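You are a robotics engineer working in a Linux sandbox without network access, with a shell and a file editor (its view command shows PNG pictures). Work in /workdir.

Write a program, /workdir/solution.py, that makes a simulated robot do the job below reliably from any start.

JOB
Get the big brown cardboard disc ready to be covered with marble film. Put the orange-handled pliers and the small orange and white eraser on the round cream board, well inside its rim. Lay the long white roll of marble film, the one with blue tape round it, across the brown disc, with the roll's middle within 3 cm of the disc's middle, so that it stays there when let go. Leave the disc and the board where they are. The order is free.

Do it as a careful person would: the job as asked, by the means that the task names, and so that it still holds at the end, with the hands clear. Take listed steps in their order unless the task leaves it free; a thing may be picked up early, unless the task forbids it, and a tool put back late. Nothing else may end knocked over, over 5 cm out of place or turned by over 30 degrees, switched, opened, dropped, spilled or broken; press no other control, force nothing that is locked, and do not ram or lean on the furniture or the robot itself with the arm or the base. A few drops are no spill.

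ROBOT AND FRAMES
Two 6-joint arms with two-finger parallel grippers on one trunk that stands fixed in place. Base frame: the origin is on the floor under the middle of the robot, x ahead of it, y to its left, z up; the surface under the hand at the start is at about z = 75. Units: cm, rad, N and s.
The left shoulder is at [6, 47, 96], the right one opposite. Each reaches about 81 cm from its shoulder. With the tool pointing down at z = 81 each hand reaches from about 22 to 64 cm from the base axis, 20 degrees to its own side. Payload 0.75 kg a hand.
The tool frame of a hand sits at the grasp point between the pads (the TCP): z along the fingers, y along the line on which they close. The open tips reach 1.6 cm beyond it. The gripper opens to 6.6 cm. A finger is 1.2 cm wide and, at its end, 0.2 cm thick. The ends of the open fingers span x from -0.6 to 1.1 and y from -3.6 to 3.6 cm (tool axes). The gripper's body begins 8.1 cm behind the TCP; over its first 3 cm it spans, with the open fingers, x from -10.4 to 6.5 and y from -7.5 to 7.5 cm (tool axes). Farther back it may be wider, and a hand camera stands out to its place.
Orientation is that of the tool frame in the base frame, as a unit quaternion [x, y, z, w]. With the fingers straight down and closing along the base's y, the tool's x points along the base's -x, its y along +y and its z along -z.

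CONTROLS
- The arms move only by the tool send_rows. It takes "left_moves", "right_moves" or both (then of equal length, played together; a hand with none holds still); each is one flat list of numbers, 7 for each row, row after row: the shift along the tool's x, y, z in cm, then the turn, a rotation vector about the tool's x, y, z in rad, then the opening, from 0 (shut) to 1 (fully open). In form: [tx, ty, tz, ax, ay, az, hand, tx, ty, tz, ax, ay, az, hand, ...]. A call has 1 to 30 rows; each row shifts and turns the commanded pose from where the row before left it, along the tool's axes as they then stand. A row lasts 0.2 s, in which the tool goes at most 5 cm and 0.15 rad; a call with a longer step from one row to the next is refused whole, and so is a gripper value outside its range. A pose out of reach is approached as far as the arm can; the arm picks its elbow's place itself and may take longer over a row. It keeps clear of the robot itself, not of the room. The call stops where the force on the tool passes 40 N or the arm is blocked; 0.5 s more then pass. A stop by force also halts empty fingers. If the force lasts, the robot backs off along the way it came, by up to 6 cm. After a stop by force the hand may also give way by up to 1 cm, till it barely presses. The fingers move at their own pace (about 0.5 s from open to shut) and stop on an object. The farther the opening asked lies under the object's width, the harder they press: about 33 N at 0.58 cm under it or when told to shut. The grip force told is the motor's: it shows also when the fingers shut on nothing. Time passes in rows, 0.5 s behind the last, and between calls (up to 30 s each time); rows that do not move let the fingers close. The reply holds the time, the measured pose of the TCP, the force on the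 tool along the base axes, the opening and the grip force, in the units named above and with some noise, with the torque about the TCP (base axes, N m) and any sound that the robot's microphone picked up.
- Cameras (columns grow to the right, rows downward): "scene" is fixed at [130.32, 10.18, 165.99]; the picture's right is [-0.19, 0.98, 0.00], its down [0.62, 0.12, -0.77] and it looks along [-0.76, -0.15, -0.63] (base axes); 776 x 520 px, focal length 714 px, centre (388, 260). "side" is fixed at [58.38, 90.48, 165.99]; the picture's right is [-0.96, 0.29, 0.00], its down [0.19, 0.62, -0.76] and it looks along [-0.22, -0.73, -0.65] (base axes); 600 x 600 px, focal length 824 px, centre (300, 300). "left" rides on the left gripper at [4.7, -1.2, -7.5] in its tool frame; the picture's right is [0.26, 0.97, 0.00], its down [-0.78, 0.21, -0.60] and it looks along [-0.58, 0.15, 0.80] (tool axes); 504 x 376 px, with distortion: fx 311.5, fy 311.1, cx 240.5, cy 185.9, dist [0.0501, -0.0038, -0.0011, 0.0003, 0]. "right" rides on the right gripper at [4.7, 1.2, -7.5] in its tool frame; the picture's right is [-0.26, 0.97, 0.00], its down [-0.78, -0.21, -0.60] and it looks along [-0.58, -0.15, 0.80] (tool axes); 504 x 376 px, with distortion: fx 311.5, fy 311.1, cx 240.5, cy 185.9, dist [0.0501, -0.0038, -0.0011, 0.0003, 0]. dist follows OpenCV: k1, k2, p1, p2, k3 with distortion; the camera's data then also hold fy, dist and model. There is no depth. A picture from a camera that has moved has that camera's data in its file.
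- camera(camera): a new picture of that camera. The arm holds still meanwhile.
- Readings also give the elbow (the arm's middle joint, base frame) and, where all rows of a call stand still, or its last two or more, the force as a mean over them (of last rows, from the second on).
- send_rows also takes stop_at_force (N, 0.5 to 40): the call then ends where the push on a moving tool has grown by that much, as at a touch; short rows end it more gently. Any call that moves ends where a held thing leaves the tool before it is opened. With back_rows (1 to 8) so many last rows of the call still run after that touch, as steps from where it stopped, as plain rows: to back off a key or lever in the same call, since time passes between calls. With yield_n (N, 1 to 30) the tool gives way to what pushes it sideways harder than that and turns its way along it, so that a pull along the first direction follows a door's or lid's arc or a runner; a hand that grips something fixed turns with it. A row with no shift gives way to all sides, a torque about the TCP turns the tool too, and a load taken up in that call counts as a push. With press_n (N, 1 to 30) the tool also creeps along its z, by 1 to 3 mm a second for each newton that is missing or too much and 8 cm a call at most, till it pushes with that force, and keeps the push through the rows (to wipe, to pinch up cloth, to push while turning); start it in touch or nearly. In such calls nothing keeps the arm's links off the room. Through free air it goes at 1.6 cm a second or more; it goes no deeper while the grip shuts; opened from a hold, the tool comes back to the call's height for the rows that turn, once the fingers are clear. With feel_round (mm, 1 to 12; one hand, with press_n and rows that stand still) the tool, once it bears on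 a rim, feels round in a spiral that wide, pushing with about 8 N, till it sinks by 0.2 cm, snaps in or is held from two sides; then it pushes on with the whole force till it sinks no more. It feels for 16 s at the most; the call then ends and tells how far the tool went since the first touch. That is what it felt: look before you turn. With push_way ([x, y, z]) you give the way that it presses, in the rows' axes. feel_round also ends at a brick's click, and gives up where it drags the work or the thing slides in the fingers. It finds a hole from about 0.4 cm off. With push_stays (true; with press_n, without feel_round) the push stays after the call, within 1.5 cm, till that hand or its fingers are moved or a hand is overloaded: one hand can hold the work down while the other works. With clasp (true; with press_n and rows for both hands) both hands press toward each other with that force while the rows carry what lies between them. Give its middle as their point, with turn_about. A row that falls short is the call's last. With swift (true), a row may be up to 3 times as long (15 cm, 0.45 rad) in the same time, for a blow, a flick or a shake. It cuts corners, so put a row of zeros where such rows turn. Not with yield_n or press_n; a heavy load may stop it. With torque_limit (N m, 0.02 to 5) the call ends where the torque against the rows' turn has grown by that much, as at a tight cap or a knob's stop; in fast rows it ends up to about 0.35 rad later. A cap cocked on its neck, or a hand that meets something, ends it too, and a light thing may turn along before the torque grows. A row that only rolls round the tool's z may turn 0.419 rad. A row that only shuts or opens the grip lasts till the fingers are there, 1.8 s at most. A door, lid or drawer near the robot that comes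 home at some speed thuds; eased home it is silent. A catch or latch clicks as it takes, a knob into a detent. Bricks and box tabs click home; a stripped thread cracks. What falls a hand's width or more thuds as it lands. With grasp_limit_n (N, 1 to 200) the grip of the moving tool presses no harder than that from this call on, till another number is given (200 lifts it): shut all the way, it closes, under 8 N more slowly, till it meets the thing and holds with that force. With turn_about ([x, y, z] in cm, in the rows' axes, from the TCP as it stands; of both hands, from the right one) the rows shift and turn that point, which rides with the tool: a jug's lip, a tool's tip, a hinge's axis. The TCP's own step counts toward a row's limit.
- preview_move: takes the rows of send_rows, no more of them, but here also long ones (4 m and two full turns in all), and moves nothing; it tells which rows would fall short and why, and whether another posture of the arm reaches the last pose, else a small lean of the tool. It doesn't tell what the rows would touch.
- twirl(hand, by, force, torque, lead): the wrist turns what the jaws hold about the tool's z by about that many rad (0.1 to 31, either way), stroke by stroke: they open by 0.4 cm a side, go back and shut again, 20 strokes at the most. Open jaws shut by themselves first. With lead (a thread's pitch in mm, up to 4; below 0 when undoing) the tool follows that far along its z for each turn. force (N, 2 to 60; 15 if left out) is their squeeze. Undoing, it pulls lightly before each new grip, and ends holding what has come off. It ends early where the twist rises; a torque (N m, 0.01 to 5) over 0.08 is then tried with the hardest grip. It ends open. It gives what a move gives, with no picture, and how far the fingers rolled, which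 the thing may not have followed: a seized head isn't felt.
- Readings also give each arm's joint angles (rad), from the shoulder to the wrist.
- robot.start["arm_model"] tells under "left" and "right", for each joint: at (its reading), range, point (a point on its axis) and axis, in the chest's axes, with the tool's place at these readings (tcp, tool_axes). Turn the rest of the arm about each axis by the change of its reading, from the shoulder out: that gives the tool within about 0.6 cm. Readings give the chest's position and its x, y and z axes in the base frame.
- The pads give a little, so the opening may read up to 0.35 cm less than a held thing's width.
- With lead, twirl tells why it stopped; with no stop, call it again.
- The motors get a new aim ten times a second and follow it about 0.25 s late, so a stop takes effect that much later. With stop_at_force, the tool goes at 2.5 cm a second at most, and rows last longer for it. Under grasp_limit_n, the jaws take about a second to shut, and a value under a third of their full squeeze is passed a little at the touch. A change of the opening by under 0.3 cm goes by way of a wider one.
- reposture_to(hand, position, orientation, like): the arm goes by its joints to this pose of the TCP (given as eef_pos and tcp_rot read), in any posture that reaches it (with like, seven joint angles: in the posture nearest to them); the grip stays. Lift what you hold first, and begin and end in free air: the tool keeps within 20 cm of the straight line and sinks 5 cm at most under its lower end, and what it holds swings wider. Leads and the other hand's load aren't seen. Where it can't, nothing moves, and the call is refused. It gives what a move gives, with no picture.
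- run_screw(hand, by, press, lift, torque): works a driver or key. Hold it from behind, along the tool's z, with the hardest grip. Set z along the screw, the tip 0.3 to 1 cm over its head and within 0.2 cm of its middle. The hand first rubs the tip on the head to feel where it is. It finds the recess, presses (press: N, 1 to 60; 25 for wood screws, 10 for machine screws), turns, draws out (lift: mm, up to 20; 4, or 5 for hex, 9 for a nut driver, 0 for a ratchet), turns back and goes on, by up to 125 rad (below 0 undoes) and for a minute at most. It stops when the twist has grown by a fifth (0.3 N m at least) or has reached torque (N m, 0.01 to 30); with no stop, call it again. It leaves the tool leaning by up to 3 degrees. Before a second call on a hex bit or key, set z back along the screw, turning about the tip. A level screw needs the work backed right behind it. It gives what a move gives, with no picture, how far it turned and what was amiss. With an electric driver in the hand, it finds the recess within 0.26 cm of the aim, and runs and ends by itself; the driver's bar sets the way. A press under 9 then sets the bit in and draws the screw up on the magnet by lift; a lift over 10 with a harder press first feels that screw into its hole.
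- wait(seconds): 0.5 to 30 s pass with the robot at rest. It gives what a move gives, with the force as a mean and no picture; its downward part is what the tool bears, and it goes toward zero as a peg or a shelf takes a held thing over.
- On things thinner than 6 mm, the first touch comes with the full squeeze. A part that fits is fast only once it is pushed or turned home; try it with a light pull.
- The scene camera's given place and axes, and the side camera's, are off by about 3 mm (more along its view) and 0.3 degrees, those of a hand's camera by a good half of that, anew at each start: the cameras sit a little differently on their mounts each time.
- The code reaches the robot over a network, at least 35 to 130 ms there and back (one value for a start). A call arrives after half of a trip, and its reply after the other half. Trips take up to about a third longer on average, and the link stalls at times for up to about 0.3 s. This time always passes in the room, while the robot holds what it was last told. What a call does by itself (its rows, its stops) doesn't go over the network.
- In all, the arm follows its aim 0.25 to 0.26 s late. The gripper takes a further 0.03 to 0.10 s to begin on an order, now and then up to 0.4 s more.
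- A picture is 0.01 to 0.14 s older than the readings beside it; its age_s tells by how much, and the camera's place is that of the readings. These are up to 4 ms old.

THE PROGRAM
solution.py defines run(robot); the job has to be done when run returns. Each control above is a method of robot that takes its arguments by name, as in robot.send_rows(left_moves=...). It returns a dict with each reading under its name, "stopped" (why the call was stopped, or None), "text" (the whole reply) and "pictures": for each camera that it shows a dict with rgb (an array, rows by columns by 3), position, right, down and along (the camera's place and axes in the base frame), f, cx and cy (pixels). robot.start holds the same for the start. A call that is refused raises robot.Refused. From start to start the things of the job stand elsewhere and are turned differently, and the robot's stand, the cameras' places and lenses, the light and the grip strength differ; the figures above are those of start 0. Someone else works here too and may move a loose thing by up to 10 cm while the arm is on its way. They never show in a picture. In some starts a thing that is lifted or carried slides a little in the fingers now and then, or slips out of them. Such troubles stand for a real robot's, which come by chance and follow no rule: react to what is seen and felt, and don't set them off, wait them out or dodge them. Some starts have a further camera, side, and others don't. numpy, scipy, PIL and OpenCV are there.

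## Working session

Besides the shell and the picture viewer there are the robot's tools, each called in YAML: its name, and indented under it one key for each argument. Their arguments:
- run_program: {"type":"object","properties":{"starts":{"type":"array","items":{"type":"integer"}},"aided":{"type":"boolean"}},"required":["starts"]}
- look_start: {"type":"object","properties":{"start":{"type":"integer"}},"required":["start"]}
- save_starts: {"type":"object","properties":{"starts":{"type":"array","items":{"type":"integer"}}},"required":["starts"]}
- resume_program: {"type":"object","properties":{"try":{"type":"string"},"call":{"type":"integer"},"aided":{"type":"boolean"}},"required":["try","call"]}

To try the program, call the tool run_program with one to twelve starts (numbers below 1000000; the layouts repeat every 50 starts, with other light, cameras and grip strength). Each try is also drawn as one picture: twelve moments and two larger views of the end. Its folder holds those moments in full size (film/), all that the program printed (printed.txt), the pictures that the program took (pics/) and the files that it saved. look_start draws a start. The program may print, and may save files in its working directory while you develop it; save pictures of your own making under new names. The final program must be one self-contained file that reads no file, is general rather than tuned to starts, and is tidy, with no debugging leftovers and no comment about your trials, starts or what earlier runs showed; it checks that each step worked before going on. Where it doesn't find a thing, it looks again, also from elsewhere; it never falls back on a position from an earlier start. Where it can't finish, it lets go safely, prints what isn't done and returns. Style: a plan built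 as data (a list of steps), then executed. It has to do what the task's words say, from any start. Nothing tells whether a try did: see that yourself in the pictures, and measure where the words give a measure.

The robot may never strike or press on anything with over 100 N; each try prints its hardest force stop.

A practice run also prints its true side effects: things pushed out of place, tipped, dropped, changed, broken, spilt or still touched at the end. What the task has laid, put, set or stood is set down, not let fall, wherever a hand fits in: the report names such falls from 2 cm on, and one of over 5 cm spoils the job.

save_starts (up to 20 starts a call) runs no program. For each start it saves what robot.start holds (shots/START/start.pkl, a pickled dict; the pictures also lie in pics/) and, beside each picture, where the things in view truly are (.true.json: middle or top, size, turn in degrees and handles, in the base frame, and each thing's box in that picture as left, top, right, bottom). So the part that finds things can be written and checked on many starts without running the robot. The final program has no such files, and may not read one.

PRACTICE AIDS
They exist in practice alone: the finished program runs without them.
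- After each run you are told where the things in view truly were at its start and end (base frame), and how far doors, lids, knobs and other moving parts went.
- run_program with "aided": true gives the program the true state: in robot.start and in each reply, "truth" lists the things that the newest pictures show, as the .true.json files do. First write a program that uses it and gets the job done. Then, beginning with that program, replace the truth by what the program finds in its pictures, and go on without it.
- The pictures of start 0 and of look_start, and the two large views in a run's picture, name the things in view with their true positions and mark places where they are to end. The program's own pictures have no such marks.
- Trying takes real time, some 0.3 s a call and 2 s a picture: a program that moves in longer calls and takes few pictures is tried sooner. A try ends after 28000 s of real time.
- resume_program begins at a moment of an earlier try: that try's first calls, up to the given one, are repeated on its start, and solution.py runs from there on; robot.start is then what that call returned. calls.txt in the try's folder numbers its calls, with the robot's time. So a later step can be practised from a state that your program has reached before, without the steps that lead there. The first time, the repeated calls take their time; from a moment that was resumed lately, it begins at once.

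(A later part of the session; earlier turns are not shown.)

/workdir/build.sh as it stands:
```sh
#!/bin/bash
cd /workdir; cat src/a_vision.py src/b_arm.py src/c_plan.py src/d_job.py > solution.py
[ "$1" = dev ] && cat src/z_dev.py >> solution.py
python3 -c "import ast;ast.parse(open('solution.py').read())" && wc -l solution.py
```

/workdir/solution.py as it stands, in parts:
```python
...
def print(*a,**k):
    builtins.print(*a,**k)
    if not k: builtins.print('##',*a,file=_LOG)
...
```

run_program:
  starts: [197,196,246,150,170,175,179,184,187,169,148,168]

```text
start 197: the program ran to its end; ended at 648 s after 414 calls; force stops 0; side effects: none; picture: runs/042_start197/film.png
truly, at the start (base frame, cm): eraser middle [45.3, -5.5, 75.9], turned -90.0 degrees; cream board top [35.1, 25.9, 75.2], turned -96.0 degrees; pliers middle [40.1, -10.0, 76.0], turned -90.0 degrees; taped marble film roll middle [60.9, -3.8, 77.1], turned -90.0 degrees; brown cardboard disc top [41.0, -10.0, 75.3], turned -90.0 degrees; cream board disc middle [34.8, 23.8, 75.1], turned -96.0 degrees; pliers handle middle [42.5, -7.9, 76.0], turned to -0.0 degrees (shut 0.0, open 22.0); cardboard disc middle [41.0, -10.0, 75.2], turned -90.0 degrees; plain cardboard petal middle [55.4, 37.5, 75.1], turned -76.0 degrees; mirror piece middle [52.0, 45.9, 75.5], turned -1.0 degrees; mirror tray middle [54.0, 51.2, 75.9], turned -87.0 degrees; glue gun stand middle [59.3, -34.3, 76.6], turned to -0.0 degrees (shut 0.0, open 135.0); mirror piece middle [56.7, 51.2, 75.5], turned -4.0 degrees
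truly, at the end (base frame, cm): eraser middle [31.3, 22.0, 75.7], turned -104.0 degrees; cream board top [35.2, 26.1, 75.2], turned -96.0 degrees; pliers middle [37.1, 24.9, 75.9], turned -89.0 degrees; taped marble film roll middle [41.8, -10.9, 77.4], turned -100.0 degrees; brown cardboard disc top [41.2, -10.3, 75.3], turned -90.0 degrees; cream board disc middle [34.9, 24.0, 75.1], turned -96.0 degrees; pliers handle middle [39.5, 27.0, 75.8], turned to 0.0 degrees (shut 0.0, open 22.0)
truly, parts that move: pliers handle turns from 0 (shut) to 22 (open) degrees: -0 at the start, -0 to -0 on the way, 0 at the end; glue gun stand turns from 0 (shut) to 135 (open) degrees: -0 at the start, -0 to -0 on the way, -0 at the end; glue gun trigger turns from 0 (shut) to 16 (open) degrees: -0 at the start, -0 to -0 on the way, -0 at the end
pliers onto the cream board: right hand, from (40.3, -11.2) at 92 deg to (34.0, 2.8) at 92 deg
Looking again, because the right arm was stopped: stopped in row 9 (right hand): the held thing left the tool; the commanded pose is now the measured one.
pliers onto the cream board: right hand, from (40.0, -11.5) at 91 deg to (34.0, 2.5) at 91 deg
pliers onto the cream board: left hand, from (33.8, 2.6) at 92 deg to (36.9, 23.4) at 90 deg
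Looking again, because the left arm was stopped: stopped in row 12 (left hand): the held thing left the tool; the commanded pose is now the measured one.
pliers onto the cream board: left hand, from (34.8, 7.5) at 93 deg to (36.9, 23.4) at 90 deg
eraser onto the cream board: right hand, from (44.5, -5.1) at 93 deg to (34.1, -3.1) at 73 deg
eraser onto the cream board: left hand, from (33.2, -3.1) at 76 deg to (30.3, 22.4) at 75 deg
film roll onto the brown disc: left hand, from (60.5, -4.3) at 90 deg to (58.1, 1.1) at 100 deg
film roll onto the brown disc: left hand, from (59.2, 1.4) at 101 deg to (58.1, 7.2) at 101 deg
film roll onto the brown disc: left hand, from (58.6, 6.7) at 101 deg to (40.1, -10.9) at 80 deg
All steps are done.

start 196: the program ran to its end; ended at 294 s after 187 calls; force stops 0; side effects: none; picture: runs/042_start196/film.png
truly, at the start (base frame, cm): eraser middle [28.2, -35.9, 75.9], turned -135.0 degrees; cream board top [42.7, -13.4, 75.2], turned 136.0 degrees; pliers middle [21.3, -35.4, 76.0], turned -135.0 degrees; taped marble film roll middle [44.6, -48.7, 77.1], turned -135.0 degrees; brown cardboard disc top [21.9, -36.1, 75.3], turned -135.0 degrees; pliers handle middle [24.5, -35.7, 76.0], turned to -0.0 degrees (shut 0.0, open 22.0); cardboard disc middle [21.9, -36.0, 75.2], turned -135.0 degrees; cream board disc middle [41.3, -11.9, 75.1], turned 136.0 degrees; glue gun stand middle [17.7, -66.1, 76.6], turned to -0.0 degrees (shut 0.0, open 135.0); glue gun middle [16.0, -73.2, 77.8], turned 79.0 degrees; loaded glue stick middle [15.3, -77.1, 86.8], turned 79.0 degrees; glue gun trigger middle [15.8, -74.6, 79.4], turned to -0.0 degrees (shut 0.0, open 16.0)
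truly, at the end (base frame, cm): eraser middle [45.4, -12.8, 75.7], turned -106.0 degrees; cream board top [42.8, -13.4, 75.2], turned 136.0 degrees; pliers middle [37.5, -12.8, 75.9], turned -77.0 degrees; taped marble film roll middle [23.7, -36.2, 77.4], turned -92.0 degrees; brown cardboard disc top [21.9, -36.1, 75.3], turned -135.0 degrees; cardboard disc middle [21.9, -36.1, 75.2], turned -135.0 degrees; pliers handle middle [39.3, -10.3, 75.8], turned to 0.0 degrees (shut 0.0, open 22.0)
truly, parts that move: pliers handle turns from 0 (shut) to 22 (open) degrees: -0 at the start, -0 to -0 on the way, 0 at the end; glue gun stand turns from 0 (shut) to 135 (open) degrees: -0 at the start, -0 to -0 on the way, -0 at the end; glue gun trigger turns from 0 (shut) to 16 (open) degrees: -0 at the start, -0 to -0 on the way, -0 at the end
pliers onto the cream board: right hand, from (21.8, -35.6) at 44 deg to (39.2, -13.0) at 105 deg
eraser onto the cream board: right hand, from (30.2, -33.8) at 52 deg to (46.0, -11.4) at 75 deg
film roll onto the brown disc: right hand, from (44.8, -48.0) at 45 deg to (52.4, -56.0) at 65 deg
film roll onto the brown disc: right hand, from (51.8, -56.3) at 65 deg to (23.6, -35.4) at 88 deg
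All steps are done.

start 246: the program ran to its end; ended at 300 s after 190 calls; force stops 0; side effects: none; picture: runs/042_start246/film.png
truly, at the start (base frame, cm): eraser middle [28.2, -35.9, 75.9], turned -135.0 degrees; cream board top [42.7, -13.4, 75.2], turned 136.0 degrees; pliers middle [21.3, -35.4, 76.0], turned -135.0 degrees; taped marble film roll middle [44.6, -48.7, 77.1], turned -135.0 degrees; brown cardboard disc top [21.9, -36.1, 75.3], turned -135.0 degrees; pliers handle middle [24.5, -35.7, 76.0], turned to -0.0 degrees (shut 0.0, open 22.0); cream board disc middle [41.3, -11.9, 75.1], turned 136.0 degrees; cardboard disc middle [21.9, -36.0, 75.2], turned -135.0 degrees; glue gun stand middle [17.7, -66.1, 76.6], turned to -0.0 degrees (shut 0.0, open 135.0); plain cardboard petal middle [65.6, -12.6, 75.1], turned -121.0 degrees
truly, at the end (base frame, cm): eraser middle [38.8, -7.6, 75.7], turned -180.0 degrees; cream board top [42.8, -13.4, 75.2], turned 136.0 degrees; pliers middle [40.9, -14.2, 75.9], turned 163.0 degrees; taped marble film roll middle [23.5, -36.4, 77.4], turned -91.0 degrees; cardboard disc middle [22.0, -36.0, 75.2], turned -135.0 degrees; pliers handle middle [42.1, -17.1, 75.8], turned to 0.0 degrees (shut 0.0, open 22.0)
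truly, parts that move: pliers handle turns from 0 (shut) to 22 (open) degrees: -0 at the start, -0 to -0 on the way, 0 at the end; glue gun stand turns from 0 (shut) to 135 (open) degrees: -0 at the start, -0 to -0 on the way, -0 at the end; glue gun trigger turns from 0 (shut) to 16 (open) degrees: -0 at the start, -0 to -0 on the way, -0 at the end
pliers onto the cream board: right hand, from (21.4, -36.3) at 45 deg to (40.1, -14.7) at 345 deg
eraser onto the cream board: right hand, from (28.6, -35.2) at 43 deg to (39.5, -7.7) at 0 deg
film roll onto the brown disc: right hand, from (44.2, -48.6) at 45 deg to (51.9, -56.6) at 65 deg
film roll onto the brown disc: right hand, from (51.6, -55.9) at 65 deg to (23.1, -35.9) at 88 deg
All steps are done.

start 150: the program ran to its end; ended at 663 s after 434 calls; force stops 0; side effects: none; picture: runs/042_start150/film.png
truly, at the start (base frame, cm): eraser middle [40.3, -10.5, 75.9], turned -90.0 degrees; cream board top [31.3, 17.2, 75.2], turned 89.0 degrees; pliers middle [35.1, -15.0, 76.0], turned -90.0 degrees; taped marble film roll middle [60.0, -10.9, 77.1], turned -90.0 degrees; brown cardboard disc top [36.0, -15.0, 75.3], turned -90.0 degrees; pliers handle middle [37.5, -12.9, 76.0], turned to -0.0 degrees (shut 0.0, open 22.0); cardboard disc middle [36.0, -15.0, 75.2], turned -90.0 degrees; cream board disc middle [31.4, 19.3, 75.1], turned 89.0 degrees; glue gun stand middle [54.3, -39.2, 76.6], turned to -0.0 degrees (shut 0.0, open 135.0); glue gun middle [58.1, -45.4, 77.8], turned 124.0 degrees; loaded glue stick middle [60.3, -48.7, 86.8], turned 124.0 degrees; glue gun trigger middle [58.9, -46.6, 79.4], turned to -0.0 degrees (shut 0.0, open 16.0); plain cardboard petal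 middle [50.3, 32.5, 75.1], turned -76.0 degrees; mirror piece middle [47.0, 40.9, 75.5], turned -1.0 degrees; mirror piece middle [49.9, 41.2, 75.5], turned 34.0 degrees; mirror piece middle [47.3, 43.0, 75.5], turned -7.0 degrees
truly, at the end (base frame, cm): eraser middle [35.3, 16.7, 75.7], turned -105.0 degrees; cream board top [31.2, 17.2, 75.2], turned 89.0 degrees; pliers middle [27.8, 20.7, 75.9], turned -102.0 degrees; taped marble film roll middle [35.7, -15.0, 77.4], turned -107.0 degrees; brown cardboard disc top [36.2, -14.9, 75.3], turned -90.0 degrees; pliers handle middle [30.6, 22.2, 75.8], turned to 0.0 degrees (shut 0.0, open 22.0); cream board disc middle [31.3, 19.3, 75.1], turned 89.0 degrees; cardboard disc middle [36.2, -14.8, 75.2], turned -90.0 degrees
truly, parts that move: pliers handle turns from 0 (shut) to 22 (open) degrees: -0 at the start, -0 to -0 on the way, 0 at the end; glue gun stand turns from 0 (shut) to 135 (open) degrees: -0 at the start, -0 to -0 on the way, -0 at the end; glue gun trigger turns from 0 (shut) to 16 (open) degrees: -0 at the start, -0 to -0 on the way, -0 at the end
pliers onto the cream board: right hand, from (35.8, -15.0) at 91 deg to (33.2, 3.0) at 91 deg
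Looking again, because the right arm was stopped: stopped in row 9 (right hand): the held thing left the tool; the commanded pose is now the measured one.
pliers onto the cream board: right hand, from (35.6, -15.0) at 92 deg to (33.2, 3.0) at 92 deg
Looking again, because the right arm was stopped: stopped in row 2 (right hand): the held thing left the tool; the commanded pose is now the measured one.
pliers onto the cream board: right hand, from (35.7, -15.2) at 92 deg to (33.1, 2.8) at 92 deg
Looking again, because the right arm was stopped: stopped in row 9 (right hand): the held thing left the tool; the commanded pose is now the measured one.
Looking again, because there is no room for the fingers beside the eraser.
Looking again, because there is no room for the fingers beside the eraser.
Looking again, because there is no room for the fingers beside the eraser.
pliers onto the cream board: right hand, from (35.6, -15.2) at 92 deg to (33.3, 2.8) at 92 deg
pliers onto the cream board: left hand, from (33.7, 2.7) at 92 deg to (28.5, 20.0) at 75 deg
eraser onto the cream board: right hand, from (40.0, -9.3) at 87 deg to (35.2, 8.7) at 67 deg
film roll onto the brown disc: right hand, from (59.9, -10.8) at 90 deg to (35.9, -14.6) at 72 deg
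Looking again, because the film roll slipped.
Looking again, because the right arm was stopped: stopped in row 2 (right hand): the held thing left the tool; the commanded pose is now the measured one.
film roll onto the brown disc: right hand, from (62.7, -10.9) at 90 deg to (55.9, -8.6) at 80 deg
film roll onto the brown disc: right hand, from (56.4, -8.2) at 79 deg to (35.9, -14.6) at 72 deg
eraser onto the cream board: left hand, from (35.5, 8.4) at 61 deg to (34.9, 16.5) at 60 deg
Looking again, because the eraser did not show at the expected place.
eraser onto the cream board: left hand, from (36.7, 14.1) at 69 deg to (35.6, 17.7) at 75 deg
All steps are done.

start 170: the program ran to its end; ended at 304 s after 202 calls; force stops 0; side effects: none; picture: runs/042_start170/film.png
truly, at the start (base frame, cm): eraser middle [40.3, -10.5, 75.9], turned -90.0 degrees; cream board top [30.5, 19.8, 75.2], turned -80.0 degrees; pliers middle [35.1, -15.0, 76.0], turned -90.0 degrees; taped marble film roll middle [60.0, -9.3, 77.1], turned -90.0 degrees; brown cardboard disc top [36.0, -15.0, 75.3], turned -90.0 degrees; cream board disc middle [30.9, 17.7, 75.1], turned -80.0 degrees; pliers handle middle [37.5, -12.9, 76.0], turned to -0.0 degrees (shut 0.0, open 22.0); cardboard disc middle [36.0, -15.0, 75.2], turned -90.0 degrees; glue gun stand middle [54.3, -39.3, 76.6], turned to -0.0 degrees (shut 0.0, open 135.0); plain cardboard petal middle [50.4, 32.5, 75.1], turned -76.0 degrees; loaded glue stick middle [60.3, -48.7, 86.8], turned 124.0 degrees; glue gun middle [58.1, -45.4, 77.8], turned 124.0 degrees; mirror piece middle [47.0, 40.9, 75.5], turned -1.0 degrees; glue gun trigger middle [58.9, -46.6, 79.4], turned to -0.0 degrees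 (shut 0.0, open 16.0)
truly, at the end (base frame, cm): eraser middle [28.3, 13.7, 75.7], turned -105.0 degrees; cream board top [30.6, 19.7, 75.2], turned -80.0 degrees; pliers middle [33.4, 17.1, 75.9], turned -89.0 degrees; taped marble film roll middle [36.8, -15.6, 77.4], turned -105.0 degrees; brown cardboard disc top [36.0, -14.9, 75.3], turned -90.0 degrees; cream board disc middle [30.9, 17.7, 75.1], turned -80.0 degrees; pliers handle middle [35.8, 19.2, 75.8], turned to 0.0 degrees (shut 0.0, open 22.0); cardboard disc middle [36.0, -14.9, 75.2], turned -90.0 degrees
truly, parts that move: pliers handle turns from 0 (shut) to 22 (open) degrees: -0 at the start, -0 to -0 on the way, 0 at the end; glue gun stand turns from 0 (shut) to 135 (open) degrees: -0 at the start, -0 to -0 on the way, -0 at the end; glue gun trigger turns from 0 (shut) to 16 (open) degrees: -0 at the start, -0 to -0 on the way, -0 at the end; glue gun switch slides from 0 (shut) to 9 (open) mm: -0 at the start, -0 to -0 on the way, -0 at the end
pliers onto the cream board: right hand, from (36.7, -15.4) at 92 deg to (33.8, 2.6) at 92 deg
pliers onto the cream board: left hand, from (34.4, 2.0) at 93 deg to (34.5, 17.3) at 90 deg
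eraser onto the cream board: right hand, from (40.8, -9.6) at 90 deg to (27.9, 14.6) at 75 deg
film roll onto the brown disc: right hand, from (60.5, -9.5) at 90 deg to (36.7, -15.0) at 76 deg
All steps are done.

start 175: the program ran to its end; ended at 221 s after 143 calls; force stops 0; side effects: none; picture: runs/042_start175/film.png
truly, at the start (base frame, cm): eraser middle [40.3, -15.5, 75.9], turned -90.0 degrees; cream board top [34.0, 16.0, 75.2], turned -90.0 degrees; pliers middle [35.1, -20.0, 76.0], turned -90.0 degrees; taped marble film roll middle [58.0, -7.0, 77.1], turned -90.0 degrees; brown cardboard disc top [36.0, -20.0, 75.3], turned -90.0 degrees; cream board disc middle [33.9, 13.9, 75.1], turned -90.0 degrees; pliers handle middle [37.5, -17.9, 76.0], turned to -0.0 degrees (shut 0.0, open 22.0); cardboard disc middle [36.0, -20.0, 75.2], turned -90.0 degrees; glue gun stand middle [54.3, -44.2, 76.6], turned to -0.0 degrees (shut 0.0, open 135.0); loaded glue stick middle [60.3, -53.7, 86.8], turned 124.0 degrees; glue gun middle [58.1, -50.4, 77.8], turned 124.0 degrees; plain cardboard petal middle [50.3, 27.5, 75.1], turned -76.0 degrees; glue gun trigger middle [58.9, -51.6, 79.4], turned to -0.0 degrees (shut 0.0, open 16.0)
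truly, at the end (base frame, cm): eraser middle [36.2, 9.1, 75.7], turned -105.0 degrees; cream board top [34.0, 16.0, 75.2], turned -90.0 degrees; pliers middle [28.9, 12.6, 75.9], turned -90.0 degrees; taped marble film roll middle [36.2, -19.2, 77.4], turned -102.0 degrees; brown cardboard disc top [36.1, -19.9, 75.3], turned -90.0 degrees; pliers handle middle [31.3, 14.6, 75.8], turned to 0.0 degrees (shut 0.0, open 22.0); cream board disc middle [33.9, 13.9, 75.1], turned -90.0 degrees; cardboard disc middle [36.1, -19.8, 75.2], turned -90.0 degrees
truly, parts that move: pliers handle turns from 0 (shut) to 22 (open) degrees: -0 at the start, -0 to -0 on the way, 0 at the end; glue gun stand turns from 0 (shut) to 135 (open) degrees: -0 at the start, -0 to -0 on the way, -0 at the end; glue gun trigger turns from 0 (shut) to 16 (open) degrees: -0 at the start, -0 to -0 on the way, -0 at the end
pliers onto the cream board: right hand, from (35.3, -20.7) at 90 deg to (29.4, 12.5) at 90 deg
eraser onto the cream board: right hand, from (39.7, -14.8) at 90 deg to (36.1, 10.0) at 75 deg
film roll onto the brown disc: right hand, from (57.5, -7.3) at 90 deg to (35.4, -20.2) at 76 deg
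All steps are done.

start 179: the program ran to its end; ended at 234 s after 153 calls; force stops 0; side effects: none; picture: runs/042_start179/film.png
truly, at the start (base frame, cm): eraser middle [35.3, -10.5, 75.9], turned -90.0 degrees; cream board top [28.1, 16.7, 75.2], turned 176.0 degrees; pliers middle [30.1, -15.0, 76.0], turned -90.0 degrees; taped marble film roll middle [50.5, 0.0, 77.1], turned -90.0 degrees; brown cardboard disc top [31.0, -15.0, 75.3], turned -90.0 degrees; pliers handle middle [32.5, -12.9, 76.0], turned to -0.0 degrees (shut 0.0, open 22.0); cream board disc middle [26.0, 16.9, 75.1], turned 176.0 degrees; cardboard disc middle [31.0, -15.0, 75.2], turned -90.0 degrees; plain cardboard petal middle [45.3, 32.5, 75.1], turned -76.0 degrees; mirror piece middle [42.0, 40.9, 75.5], turned -1.0 degrees; mirror piece middle [44.9, 41.2, 75.5], turned 34.0 degrees; glue gun stand middle [49.3, -39.2, 76.6], turned to -0.0 degrees (shut 0.0, open 135.0); mirror piece middle [42.3, 43.0, 75.5], turned -7.0 degrees; mirror piece middle [40.6, 45.1, 75.5], turned -44.0 degrees; mirror piece middle [44.2, 44.3, 75.5], turned 46.0 degrees; plain cardboard petal middle [59.4, 32.8, 75.1], turned -98.0 degrees
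truly, at the end (base frame, cm): eraser middle [23.8, 17.2, 75.7], turned -121.0 degrees; cream board top [28.1, 16.7, 75.2], turned 176.0 degrees; pliers middle [29.2, 15.0, 75.9], turned -123.0 degrees; taped marble film roll middle [31.1, -14.7, 77.4], turned -99.0 degrees; brown cardboard disc top [31.1, -15.0, 75.3], turned -90.0 degrees; cream board disc middle [26.0, 16.9, 75.1], turned 176.0 degrees; cardboard disc middle [31.1, -14.9, 75.2], turned -90.0 degrees; pliers handle middle [32.3, 15.4, 75.8], turned to 0.0 degrees (shut 0.0, open 22.0)
truly, parts that move: pliers handle turns from 0 (shut) to 22 (open) degrees: -0 at the start, -0 to -0 on the way, 0 at the end; glue gun stand turns from 0 (shut) to 135 (open) degrees: -0 at the start, -0 to -0 on the way, -0 at the end; glue gun trigger turns from 0 (shut) to 16 (open) degrees: -0 at the start, -0 to -0 on the way, -0 at the end
pliers onto the cream board: right hand, from (31.2, -15.1) at 90 deg to (29.9, 14.7) at 60 deg
eraser onto the cream board: left hand, from (35.5, -9.1) at 92 deg to (24.6, 19.7) at 60 deg
film roll onto the brown disc: right hand, from (50.9, 0.2) at 90 deg to (31.5, -14.7) at 80 deg
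All steps are done.

start 184: the program ran to its end; ended at 229 s after 158 calls; force stops 0; side effects: none; picture: runs/042_start184/film.png
truly, at the start (base frame, cm): eraser middle [35.3, -5.5, 75.9], turned -90.0 degrees; cream board top [28.9, 21.5, 75.2], turned 8.0 degrees; pliers middle [30.1, -10.0, 76.0], turned -90.0 degrees; taped marble film roll middle [57.0, 6.9, 77.1], turned -90.0 degrees; brown cardboard disc top [31.0, -10.0, 75.3], turned -90.0 degrees; cream board disc middle [31.0, 21.7, 75.1], turned 8.0 degrees; pliers handle middle [32.5, -7.9, 76.0], turned to -0.0 degrees (shut 0.0, open 22.0); cardboard disc middle [31.0, -10.0, 75.2], turned -90.0 degrees; plain cardboard petal middle [45.4, 37.5, 75.1], turned -76.0 degrees; mirror piece middle [42.0, 45.9, 75.5], turned -1.0 degrees; mirror piece middle [44.9, 46.2, 75.5], turned 34.0 degrees; mirror piece middle [47.2, 45.9, 75.5], turned 29.0 degrees; mirror piece middle [42.3, 48.0, 75.5], turned -7.0 degrees; mirror piece middle [47.1, 48.0, 75.5], turned 82.0 degrees; mirror piece middle [44.2, 49.3, 75.5], turned 46.0 degrees; mirror piece middle [40.6, 50.0, 75.5], turned -44.0 degrees
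truly, at the end (base frame, cm): eraser middle [35.7, 21.0, 75.7], turned -90.0 degrees; cream board top [29.0, 21.5, 75.2], turned 8.0 degrees; pliers middle [27.9, 22.4, 75.9], turned -86.0 degrees; taped marble film roll middle [31.7, -10.3, 77.4], turned -107.0 degrees; brown cardboard disc top [31.0, -10.1, 75.3], turned -90.0 degrees; pliers handle middle [30.2, 24.6, 75.8], turned to 0.0 degrees (shut 0.0, open 22.0); cream board disc middle [31.0, 21.7, 75.1], turned 8.0 degrees; cardboard disc middle [31.0, -10.1, 75.2], turned -90.0 degrees
truly, parts that move: pliers handle turns from 0 (shut) to 22 (open) degrees: -0 at the start, -0 to -0 on the way, 0 at the end; glue gun stand turns from 0 (shut) to 135 (open) degrees: -0 at the start, -0 to -0 on the way, -0 at the end; glue gun trigger turns from 0 (shut) to 16 (open) degrees: -0 at the start, -0 to -0 on the way, -0 at the end
pliers onto the cream board: left hand, from (31.0, -9.9) at 90 deg to (28.6, 22.6) at 90 deg
eraser onto the cream board: left hand, from (35.3, -3.8) at 89 deg to (35.3, 22.5) at 90 deg
film roll onto the brown disc: left hand, from (57.0, 7.5) at 90 deg to (31.0, -9.2) at 72 deg
All steps are done.

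start 187: the program ran to its end; ended at 235 s after 151 calls; force stops 0; side effects: none; picture: runs/042_start187/film.png
truly, at the start (base frame, cm): eraser middle [35.3, -5.5, 75.9], turned -90.0 degrees; cream board top [29.9, 24.3, 75.2], turned 175.0 degrees; pliers middle [30.1, -10.0, 76.0], turned -90.0 degrees; taped marble film roll middle [59.9, 10.2, 77.1], turned -90.0 degrees; brown cardboard disc top [31.0, -10.0, 75.3], turned -90.0 degrees; pliers handle middle [32.5, -7.9, 76.0], turned to -0.0 degrees (shut 0.0, open 22.0); cardboard disc middle [31.0, -10.0, 75.2], turned -90.0 degrees; cream board disc middle [27.8, 24.6, 75.1], turned 175.0 degrees; plain cardboard petal middle [45.3, 37.5, 75.1], turned -76.0 degrees; mirror piece middle [42.0, 45.9, 75.5], turned -1.0 degrees; glue gun stand middle [49.3, -34.2, 76.6], turned to -0.0 degrees (shut 0.0, open 135.0); mirror piece middle [44.9, 46.2, 75.5], turned 34.0 degrees; mirror piece middle [47.2, 45.9, 75.5], turned 29.0 degrees; mirror piece middle [42.3, 48.0, 75.5], turned -7.0 degrees; mirror piece middle [47.1, 48.0, 75.5], turned 82.0 degrees; mirror piece middle [44.2, 49.3, 75.5], turned 46.0 degrees
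truly, at the end (base frame, cm): eraser middle [25.2, 21.3, 75.7], turned -44.0 degrees; cream board top [29.9, 24.3, 75.2], turned 175.0 degrees; pliers middle [30.4, 23.7, 75.9], turned -74.0 degrees; taped marble film roll middle [31.5, -9.7, 77.4], turned -106.0 degrees; brown cardboard disc top [31.0, -10.0, 75.3], turned -90.0 degrees; cream board disc middle [27.8, 24.5, 75.1], turned 175.0 degrees; pliers handle middle [32.1, 26.4, 75.8], turned to 0.0 degrees (shut 0.0, open 22.0); cardboard disc middle [31.0, -9.9, 75.2], turned -90.0 degrees
truly, parts that move: pliers handle turns from 0 (shut) to 22 (open) degrees: -0 at the start, -0 to -0 on the way, 0 at the end; glue gun stand turns from 0 (shut) to 135 (open) degrees: -0 at the start, -0 to -0 on the way, -0 at the end; glue gun switch slides from 0 (shut) to 9 (open) mm: -0 at the start, -0 to -0 on the way, -0 at the end; glue gun trigger turns from 0 (shut) to 16 (open) degrees: -0 at the start, -0 to -0 on the way, -0 at the end
pliers onto the cream board: left hand, from (30.6, -11.7) at 90 deg to (30.5, 24.4) at 105 deg
eraser onto the cream board: left hand, from (34.9, -5.8) at 92 deg to (24.1, 20.8) at 135 deg
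film roll onto the brown disc: left hand, from (59.9, 9.2) at 90 deg to (30.9, -11.2) at 72 deg
All steps are done.

start 169: the program ran to its end; ended at 380 s after 254 calls; force stops 0; side effects: none; picture: runs/042_start169/film.png
truly, at the start (base frame, cm): eraser middle [45.3, -10.5, 75.9], turned -90.0 degrees; cream board top [34.4, 18.1, 75.2], turned -10.0 degrees; pliers middle [40.1, -15.0, 76.0], turned -90.0 degrees; taped marble film roll middle [60.2, -9.9, 77.1], turned -90.0 degrees; brown cardboard disc top [41.0, -15.0, 75.3], turned -90.0 degrees; pliers handle middle [42.5, -12.9, 76.0], turned to -0.0 degrees (shut 0.0, open 22.0); cardboard disc middle [41.0, -15.0, 75.2], turned -90.0 degrees; cream board disc middle [36.5, 17.7, 75.1], turned -10.0 degrees; glue gun stand middle [59.3, -39.3, 76.6], turned to -0.0 degrees (shut 0.0, open 135.0); glue gun switch middle [62.5, -47.8, 83.9], slid to -0.0 (shut 0.0, open 0.9); glue gun middle [63.1, -45.4, 77.8], turned 124.0 degrees; loaded glue stick middle [65.3, -48.7, 86.8], turned 124.0 degrees; glue gun trigger middle [63.9, -46.7, 79.4], turned to -0.0 degrees (shut 0.0, open 16.0); plain cardboard petal middle [55.4, 32.5, 75.1], turned -76.0 degrees
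truly, at the end (base frame, cm): eraser middle [40.9, 14.6, 75.7], turned -106.0 degrees; cream board top [34.5, 18.1, 75.2], turned -10.0 degrees; pliers middle [32.9, 17.3, 75.9], turned -106.0 degrees; taped marble film roll middle [41.3, -14.7, 77.4], turned -104.0 degrees; brown cardboard disc top [41.0, -15.0, 75.3], turned -90.0 degrees; pliers handle middle [35.8, 18.6, 75.8], turned to 0.0 degrees (shut 0.0, open 22.0); cream board disc middle [36.5, 17.7, 75.1], turned -10.0 degrees; cardboard disc middle [40.9, -15.0, 75.2], turned -90.0 degrees
truly, parts that move: pliers handle turns from 0 (shut) to 22 (open) degrees: -0 at the start, -0 to -0 on the way, 0 at the end; glue gun stand turns from 0 (shut) to 135 (open) degrees: -0 at the start, -0 to -0 on the way, -0 at the end; glue gun switch slides from 0 (shut) to 9 (open) mm: -0 at the start, -0 to -0 on the way, -0 at the end; glue gun trigger turns from 0 (shut) to 16 (open) degrees: -0 at the start, -0 to -0 on the way, -0 at the end
pliers onto the cream board: right hand, from (41.5, -14.8) at 91 deg to (40.8, 3.2) at 71 deg
pliers onto the cream board: left hand, from (40.9, 3.0) at 72 deg to (34.0, 17.8) at 75 deg
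eraser onto the cream board: right hand, from (45.7, -9.1) at 90 deg to (38.9, 6.9) at 90 deg
eraser onto the cream board: left hand, from (38.8, 7.0) at 87 deg to (41.2, 16.5) at 75 deg
film roll onto the brown disc: right hand, from (60.6, -9.5) at 90 deg to (41.4, -14.5) at 76 deg
All steps are done.

start 148: the program ran to its end; ended at 358 s after 245 calls; force stops 0; side effects: none; picture: runs/042_start148/film.png
truly, at the start (base frame, cm): eraser middle [40.3, -5.5, 75.9], turned -90.0 degrees; cream board top [31.8, 22.6, 75.2], turned -1.0 degrees; pliers middle [35.1, -10.0, 76.0], turned -90.0 degrees; taped marble film roll middle [63.2, -5.7, 77.1], turned -90.0 degrees; brown cardboard disc top [36.0, -10.0, 75.3], turned -90.0 degrees; pliers handle middle [37.5, -7.9, 76.0], turned to -0.0 degrees (shut 0.0, open 22.0); cardboard disc middle [36.0, -10.0, 75.2], turned -90.0 degrees; cream board disc middle [33.9, 22.5, 75.1], turned -1.0 degrees; glue gun stand middle [54.3, -34.2, 76.6], turned to -0.0 degrees (shut 0.0, open 135.0); plain cardboard petal middle [50.3, 37.5, 75.1], turned -76.0 degrees; glue gun middle [58.1, -40.4, 77.8], turned 124.0 degrees; loaded glue stick middle [60.3, -43.7, 86.8], turned 124.0 degrees
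truly, at the end (base frame, cm): eraser middle [29.9, 19.4, 75.7], turned -88.0 degrees; cream board top [31.8, 22.6, 75.2], turned 0.0 degrees; pliers middle [35.6, 20.8, 75.9], turned -103.0 degrees; taped marble film roll middle [37.2, -10.0, 77.4], turned -104.0 degrees; brown cardboard disc top [36.6, -10.1, 75.3], turned -90.0 degrees; cream board disc middle [33.9, 22.5, 75.1], turned 0.0 degrees; pliers handle middle [38.4, 22.2, 75.8], turned to 0.0 degrees (shut 0.0, open 22.0); cardboard disc middle [36.6, -10.1, 75.2], turned -90.0 degrees
truly, parts that move: pliers handle turns from 0 (shut) to 22 (open) degrees: -0 at the start, -0 to -0 on the way, 0 at the end; glue gun stand turns from 0 (shut) to 135 (open) degrees: -0 at the start, -0 to -0 on the way, -0 at the end; glue gun trigger turns from 0 (shut) to 16 (open) degrees: -0 at the start, -0 to -0 on the way, -0 at the end
pliers onto the cream board: right hand, from (37.5, -9.9) at 90 deg to (35.4, 4.1) at 70 deg
pliers onto the cream board: left hand, from (35.5, 3.4) at 73 deg to (37.5, 20.9) at 75 deg
eraser onto the cream board: left hand, from (42.0, -4.1) at 90 deg to (31.0, 21.4) at 90 deg
film roll onto the brown disc: right hand, from (64.6, -5.4) at 90 deg to (55.9, 2.5) at 90 deg
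film roll onto the brown disc: left hand, from (57.0, 2.9) at 89 deg to (37.9, -9.5) at 76 deg
All steps are done.

start 168: the program ran to its end; ended at 443 s after 297 calls; force stops 0; side effects: none; picture: runs/042_start168/film.png
truly, at the start (base frame, cm): eraser middle [40.3, -10.5, 75.9], turned -90.0 degrees; cream board top [38.2, 19.4, 75.3], turned -89.0 degrees; pliers middle [35.1, -15.0, 76.0], turned -90.0 degrees; taped marble film roll middle [61.6, 4.4, 77.1], turned -90.0 degrees; brown cardboard disc top [36.0, -15.0, 75.3], turned -90.0 degrees; cream board disc middle [38.1, 17.3, 75.2], turned -89.0 degrees; pliers handle middle [37.5, -12.9, 76.0], turned to -0.0 degrees (shut 0.0, open 22.0); cardboard disc middle [36.0, -15.0, 75.2], turned -90.0 degrees; plain cardboard petal middle [50.4, 32.5, 75.1], turned -76.0 degrees; mirror piece middle [47.0, 40.9, 75.5], turned -1.0 degrees; mirror piece middle [49.9, 41.2, 75.5], turned 34.0 degrees; mirror piece middle [47.3, 43.0, 75.5], turned -7.0 degrees; mirror piece middle [52.2, 40.9, 75.5], turned 29.0 degrees; mirror piece middle [45.6, 45.0, 75.5], turned -44.0 degrees; mirror piece middle [49.2, 44.3, 75.5], turned 46.0 degrees; mirror piece middle [52.1, 43.0, 75.5], turned 82.0 degrees
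truly, at the end (base frame, cm): eraser middle [33.7, 15.4, 75.8], turned -89.0 degrees; cream board top [38.2, 19.3, 75.3], turned -89.0 degrees; pliers middle [40.0, 17.4, 76.0], turned -91.0 degrees; taped marble film roll middle [35.3, -14.8, 77.4], turned -121.0 degrees; brown cardboard disc top [36.0, -15.0, 75.3], turned -90.0 degrees; cardboard disc middle [36.0, -14.9, 75.2], turned -90.0 degrees; cream board disc middle [38.2, 17.2, 75.2], turned -89.0 degrees; pliers handle middle [42.4, 19.3, 76.0], turned to 0.0 degrees (shut 0.0, open 22.0)
truly, parts that move: pliers handle turns from 0 (shut) to 22 (open) degrees: -0 at the start, -0 to -0 on the way, 0 at the end; glue gun stand turns from 0 (shut) to 135 (open) degrees: -0 at the start, -0 to -0 on the way, -0 at the end; glue gun trigger turns from 0 (shut) to 16 (open) degrees: -0 at the start, -0 to -0 on the way, -0 at the end
pliers onto the cream board: right hand, from (34.4, -16.0) at 91 deg to (32.4, 2.0) at 91 deg
pliers onto the cream board: left hand, from (32.4, 1.6) at 93 deg to (39.4, 17.1) at 90 deg
eraser onto the cream board: right hand, from (38.8, -9.9) at 91 deg to (34.6, 6.1) at 71 deg
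eraser onto the cream board: left hand, from (34.4, 6.9) at 74 deg to (32.2, 15.6) at 90 deg
film roll onto the brown disc: right hand, from (60.4, 4.0) at 90 deg to (54.4, -17.5) at 60 deg
film roll onto the brown disc: right hand, from (54.2, -17.6) at 60 deg to (34.2, -15.5) at 60 deg
All steps are done.
```

```bash
cd /workdir && grep -v '^    T\|recheck\|look' runs/042_start150/log.txt | cut -c1-150 | awk '/^plan/{n++} n<=3' | grep -v 'gap 6.6$' | head -70
```

```text
survey pliers (35.8, -15.0) at 91 deg m0.96 | eraser (40.0, -9.3) at 87 deg m0.92 | film ro (59.9, -10.7) at 90 deg m0.86 | brown d (35.8, -14.7) at 0
plan right along -0.2 flip 0 lean 10 bank 0 shared 0 lift 3.7 (35.8, -15.0) at 91 deg (30.5, -6.6) at 91 deg (33.2, 3.0) at 91 deg
## pliers onto the cream board: right hand, from (35.8, -15.0) at 91 deg to (33.2, 3.0) at 91 deg
  gap 6.6 -> 6.59 0.1 F [ 0.4  4.5 -0.7]
    m r t38.4 [ 35.78 -16.69  85.84] err [ 0.14 -0.19  0.04] [-0.1  0.1  0.1] F [3.4 1.8 5.9] gap 6.59
    m r t40.7 [ 35.87 -15.12  82.48] err [0.11 0.16 0.18] [ 0.3 -0.1 -0.2] F [ -9.2 -10.3   3.1] gap 6.59
    m r t42.0 [ 35.87 -15.12  80.18] err [-0.13 -0.02 -0.18] [ 0.1  0.1 -0.2] F [2.4 2.5 5.4] gap 6.59
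  gap 6.6 -> 6.59 0.1 F [2.2 1.8 6. ]
    m r t43.8 [ 35.93 -15.17  79.48] err [ 0.04 -0.03 -0.01] [-0.3  0.2 -0.2] F [-10.3  -8.9   4.1] gap 6.59
    m r t44.7 [ 35.93 -15.17  78.88] err [0.18 0.04 0.1 ] [ 0.1 -0.4 -0.1] F [2.8 2.4 5.9] gap 6.59
  touch 0.26
    m r t51.5 [ 35.94 -15.2   77.49] err [-0.09 -0.12 -0.15] [-0.2  0.2  0.7] F [ 2.6  4.7 -7.7] gap 6.63
    m r t52.5 [ 35.94 -15.2   77.49] err [-0.08 -0.12 -0.12] [-0.2  0.4 -0.2] F [ 6.   4.5 -7.1] gap 6.63
  gap 0.0 -> 5.91 31.9 F [ 9.4  8.3 -1.4]
  gap 0.0 -> 5.91 31.8 F [ 8.8  8.1 -1.1]
## Looking again, because the right arm was stopped: stopped in row 9 (right hand): the held thing left the tool; the commanded pose is now the measur
    m r t60.0 [ 35.86 -15.07  83.48] err [-0.2  -0.18 -0.47] [-0.2  0.7  0.2] F [ -1.4  -0.9 -10. ] gap 0.0
    m r t62.0 [ 35.89 -16.26  92.38] err [ 0.01 -0.06 -0.02] [-0.   0.  -0.6] F [-0.6  0.6 -8.6] gap 0.0
survey pliers (35.6, -15.0) at 92 deg m0.96 | eraser (40.0, -9.3) at 88 deg m0.93 | film ro (60.0, -10.7) at 91 deg m0.85 | brown d (35.8, -14.9) at 0
plan right along -0.2 flip 0 lean 10 bank 0 shared 0 lift 3.7 (35.6, -15.0) at 92 deg (30.5, -6.5) at 92 deg (33.2, 3.0) at 92 deg
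## pliers onto the cream board: right hand, from (35.6, -15.0) at 92 deg to (33.2, 3.0) at 92 deg
  gap 6.6 -> 6.59 0.0 F [ 0.5  5.8 -1.2]
    m r t93.2 [ 35.71 -16.69  85.84] err [0.21 0.13 0.27] [ 0.3 -0.2 -0.2] F [1.8 1.1 6. ] gap 6.59
    m r t94.0 [ 35.71 -16.69  85.84] err [-0.09  0.07 -0.07] [0.  0.  0.1] F [3.2 1.4 6.2] gap 6.59
    m r t96.1 [ 35.69 -15.06  82.48] err [0.16 0.05 0.06] [ 0.1 -0.2  0.2] F [ -9.9 -10.2   3.5] gap 6.59
    m r t97.5 [ 35.69 -15.06  80.18] err [ 0.    0.02 -0.1 ] [-0.1 -0.1  0.4] F [2.7 0.2 6.3] gap 6.59
  gap 6.6 -> 6.59 0.1 F [2.1 1.3 5.6]
    m r t99.2 [ 35.73 -15.15  79.48] err [-0.12  0.1   0.03] [ 0.  -0.1  0.2] F [2.2 1.6 6.1] gap 6.59
    m r t100.0 [ 35.73 -15.15  78.88] err [-0.03 -0.06 -0.09] [-0.1  0.2 -0.2] F [-1.2 -0.6  3.8] gap 6.59
  touch 0.08
    m r t107.8 [ 35.89 -15.22  77.31] err [-0.09 -0.17 -0.17] [-0.3  0.3  0.2] F [ 2.8  3.6 -7.1] gap 6.58
    m r t108.5 [ 35.89 -15.22  77.31] err [-0.02 -0.12 -0.13] [ 0.   0.4 -0.4] F [ 4.1  3.9 -5.2] gap 6.58
    m r t109.3 [ 35.89 -15.22  77.31] err [-0.08 -0.01 -0.11] [-0.3 -0.   0.2] F [ 4.2  1.8 -6.3] gap 6.58
  gap 0.0 -> 5.97 26.0 F [-0.1  1.5 -1. ]
  gap 0.0 -> 5.97 26.9 F [ 0.3  0.6 -1.6]
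    m r t114.8 [ 35.73 -15.15  80.63] err [0.06 0.19 0.01] [0.3 0.  0. ] F [  0.1  -1.4 -10.5] gap 5.17
## Looking again, because the right arm was stopped: stopped in row 2 (right hand): the held thing left the tool; the commanded pose is now the measur
    m r t117.6 [ 35.69 -14.84  83.76] err [-0.08 -0.19 -0.56] [-0.4  0.7  0.1] F [ -1.8  -0.1 -10.5] gap 0.01
    m r t119.6 [ 35.7  -16.08  92.65] err [-0.01 -0.14  0.25] [0. 0. 0.] F [ 0.8  1.8 -8.6] gap 0.01
survey pliers (35.7, -15.2) at 92 deg m0.96 | eraser (40.0, -9.4) at 88 deg m0.93 | film ro (59.8, -10.7) at 90 deg m0.85 | brown d (35.8, -15.0) at 0
plan right along -0.2 flip 0 lean 10 bank 0 shared 0 lift 3.7 (35.7, -15.2) at 92 deg (30.4, -6.7) at 92 deg (33.1, 2.8) at 92 deg
## pliers onto the cream board: right hand, from (35.7, -15.2) at 92 deg to (33.1, 2.8) at 92 deg
  gap 6.6 -> 6.56 0.1 F [0.5 8.5 1.2]
    m r t148.6 [ 35.73 -16.83  85.84] err [ 0.31 -0.    0.08] [ 0.2  0.4 -0.4] F [1.5 0.7 6.4] gap 6.56
    m r t149.5 [ 35.73 -16.83  85.84] err [-0.09 -0.06 -0.37] [-0.2  0.2  0.1] F [11.9  9.3 -2.1] gap 6.56
    m r t150.3 [ 35.73 -16.83  85.84] err [0.22 0.18 0.02] [-0.1 -0.4  0.1] F [  0.2  -1.2 -10.4] gap 6.56
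    m r t152.7 [ 35.65 -15.12  82.48] err [0.1  0.18 0.43] [ 0.5 -0.4  0. ] F [-9.2 -8.9  3.3] gap 6.56
    m r t154.0 [ 35.65 -15.12  80.18] err [-0.18 -0.07 -0.17] [-0.2  0.  -0.2] F [3.  2.1 6.2] gap 6.56
  gap 6.6 -> 6.56 0.0 F [1.8 0.7 5.6]
    m r t155.8 [ 35.71 -15.21  79.48] err [ 0.06 -0.03  0.09] [0.  0.3 0. ] F [-10.5  -8.3   5.5] gap 6.56
    m r t156.6 [ 35.71 -15.21  78.88] err [0.14 0.1  0.05] [ 0.1 -0.1 -0. ] F [2.3 2.2 6.2] gap 6.56
  touch 0.06
    m r t164.3 [ 35.66 -15.2   77.29] err [-0.11 -0.14 -0.2 ] [-0.5  0.4 -0.3] F [ 7.7  6.2 -8.4] gap 6.56
    m r t165.1 [ 35.66 -15.2   77.29] err [ 0.04  0.05 -0.02] [ 0.1 -0.3 -0.1] F [11.5 10.3 -8.2] gap 6.56
  gap 0.0 -> 5.95 32.5 F [ 6.9  5.7 -3.4]
  gap 0.0 -> 5.95 31.9 F [ 6.   5.6 -3.1]
## Looking again, because the right arm was stopped: stopped in row 9 (right hand): the held thing left the tool; the commanded pose is now the measur
    m r t172.5 [ 35.78 -15.13  83.66] err [-0.11 -0.05 -0.44] [0.  0.5 0.1] F [-1.1  0.  -9.7] gap 0.0
    m r t174.4 [ 35.82 -16.36  92.55] err [-0.06 -0.16  0.04] [ 0.1 -0.1 -0.3] F [-0.1  0.5 -9.3] gap 0.0
survey pliers (35.6, -15.3) at 93 deg m0.96 | eraser (40.0, -9.3) at 87 deg m0.93 | film ro (59.9, -10.8) at 90 deg m0.86 | brown d (35.8, -14.9) at 0
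## Looking again, because there is no room for the fingers beside the eraser.
survey pliers (35.6, -15.3) at 93 deg m0.96 | eraser (40.0, -9.3) at 88 deg m0.93 | film ro (59.9, -10.8) at 90 deg m0.86 | brown d (35.8, -14.8) at 0
## Looking again, because there is no room for the fingers beside the eraser.
survey pliers (35.6, -15.3) at 93 deg m0.96 | eraser (40.0, -9.3) at 87 deg m0.93 | film ro (60.1, -10.7) at 90 deg m0.84 | brown d (35.8, -14.9) at 0
## Looking again, because there is no room for the fingers beside the eraser.
survey pliers (35.6, -15.2) at 92 deg m0.96 | eraser (40.1, -9.3) at 87 deg m0.93 | film ro (59.9, -10.8) at 90 deg m0.86 | brown d (35.7, -14.9) at 0
```

View /workdir/runs/042_start150/film.png

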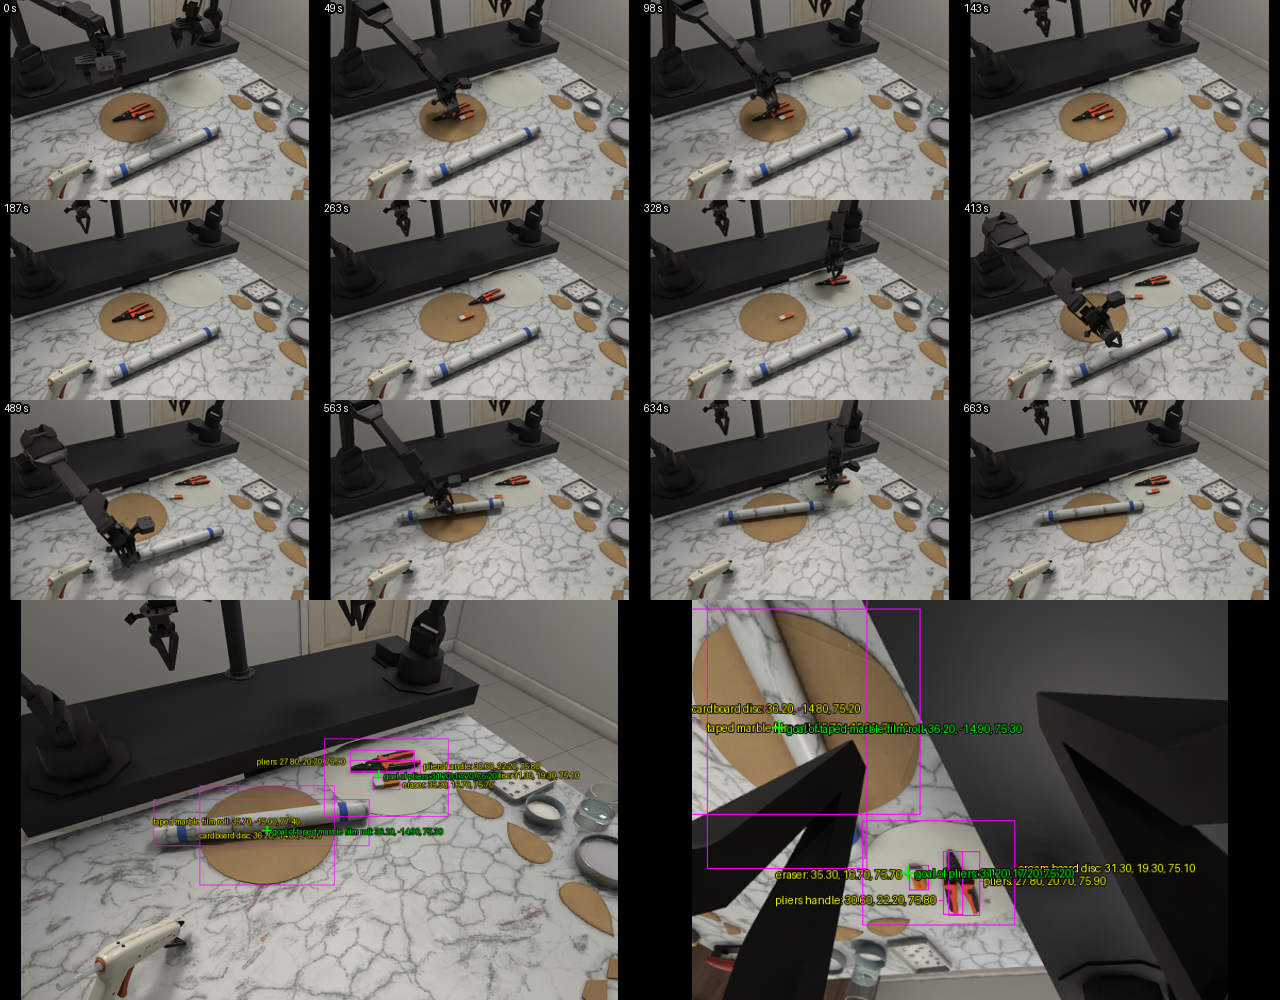

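```bash
cd /workdir && cp -r src src_v9 && ./build.sh && python3 - <<'EOF'
import ast,re,collections
s=open('solution.py').read(); t=ast.parse(s)
names=collections.Counter(re.findall(r'[A-Za-z_]\w*',s))
for n in ast.walk(t):
    ids=[]
    if isinstance(n,(ast.FunctionDef,ast.ClassDef)): ids=[n.name]
    elif isinstance(n,ast.Name) and isinstance(n.ctx,ast.Store): ids=[n.id]
    elif isinstance(n,ast.Attribute) and isinstance(n.ctx,ast.Store): ids=[n.attr]
    elif isinstance(n,ast.alias): ids=[n.asname or n.name]
    for i in ids:
        if names[i]<2 and not i.startswith('_'): print('once:',i)
for f in ast.walk(t):
    if isinstance(f,ast.FunctionDef):
        st={n.id for n in ast.walk(f) if isinstance(n,ast.Name) and isinstance(n.ctx,ast.Store)}|{a.arg for a in f.args.args}
        ld={n.id for n in ast.walk(f) if isinstance(n,ast.Name) and isinstance(n.ctx,ast.Load)}
        if st-ld-{'_','self'}: print(f.name,st-ld-{'_','self'})
print(max(map(len,s.split('\n'))), re.findall(r'open\(|imwrite|truth|pickle|start \d+',s))
EOF
```

```text
1362 solution.py
120 []
```

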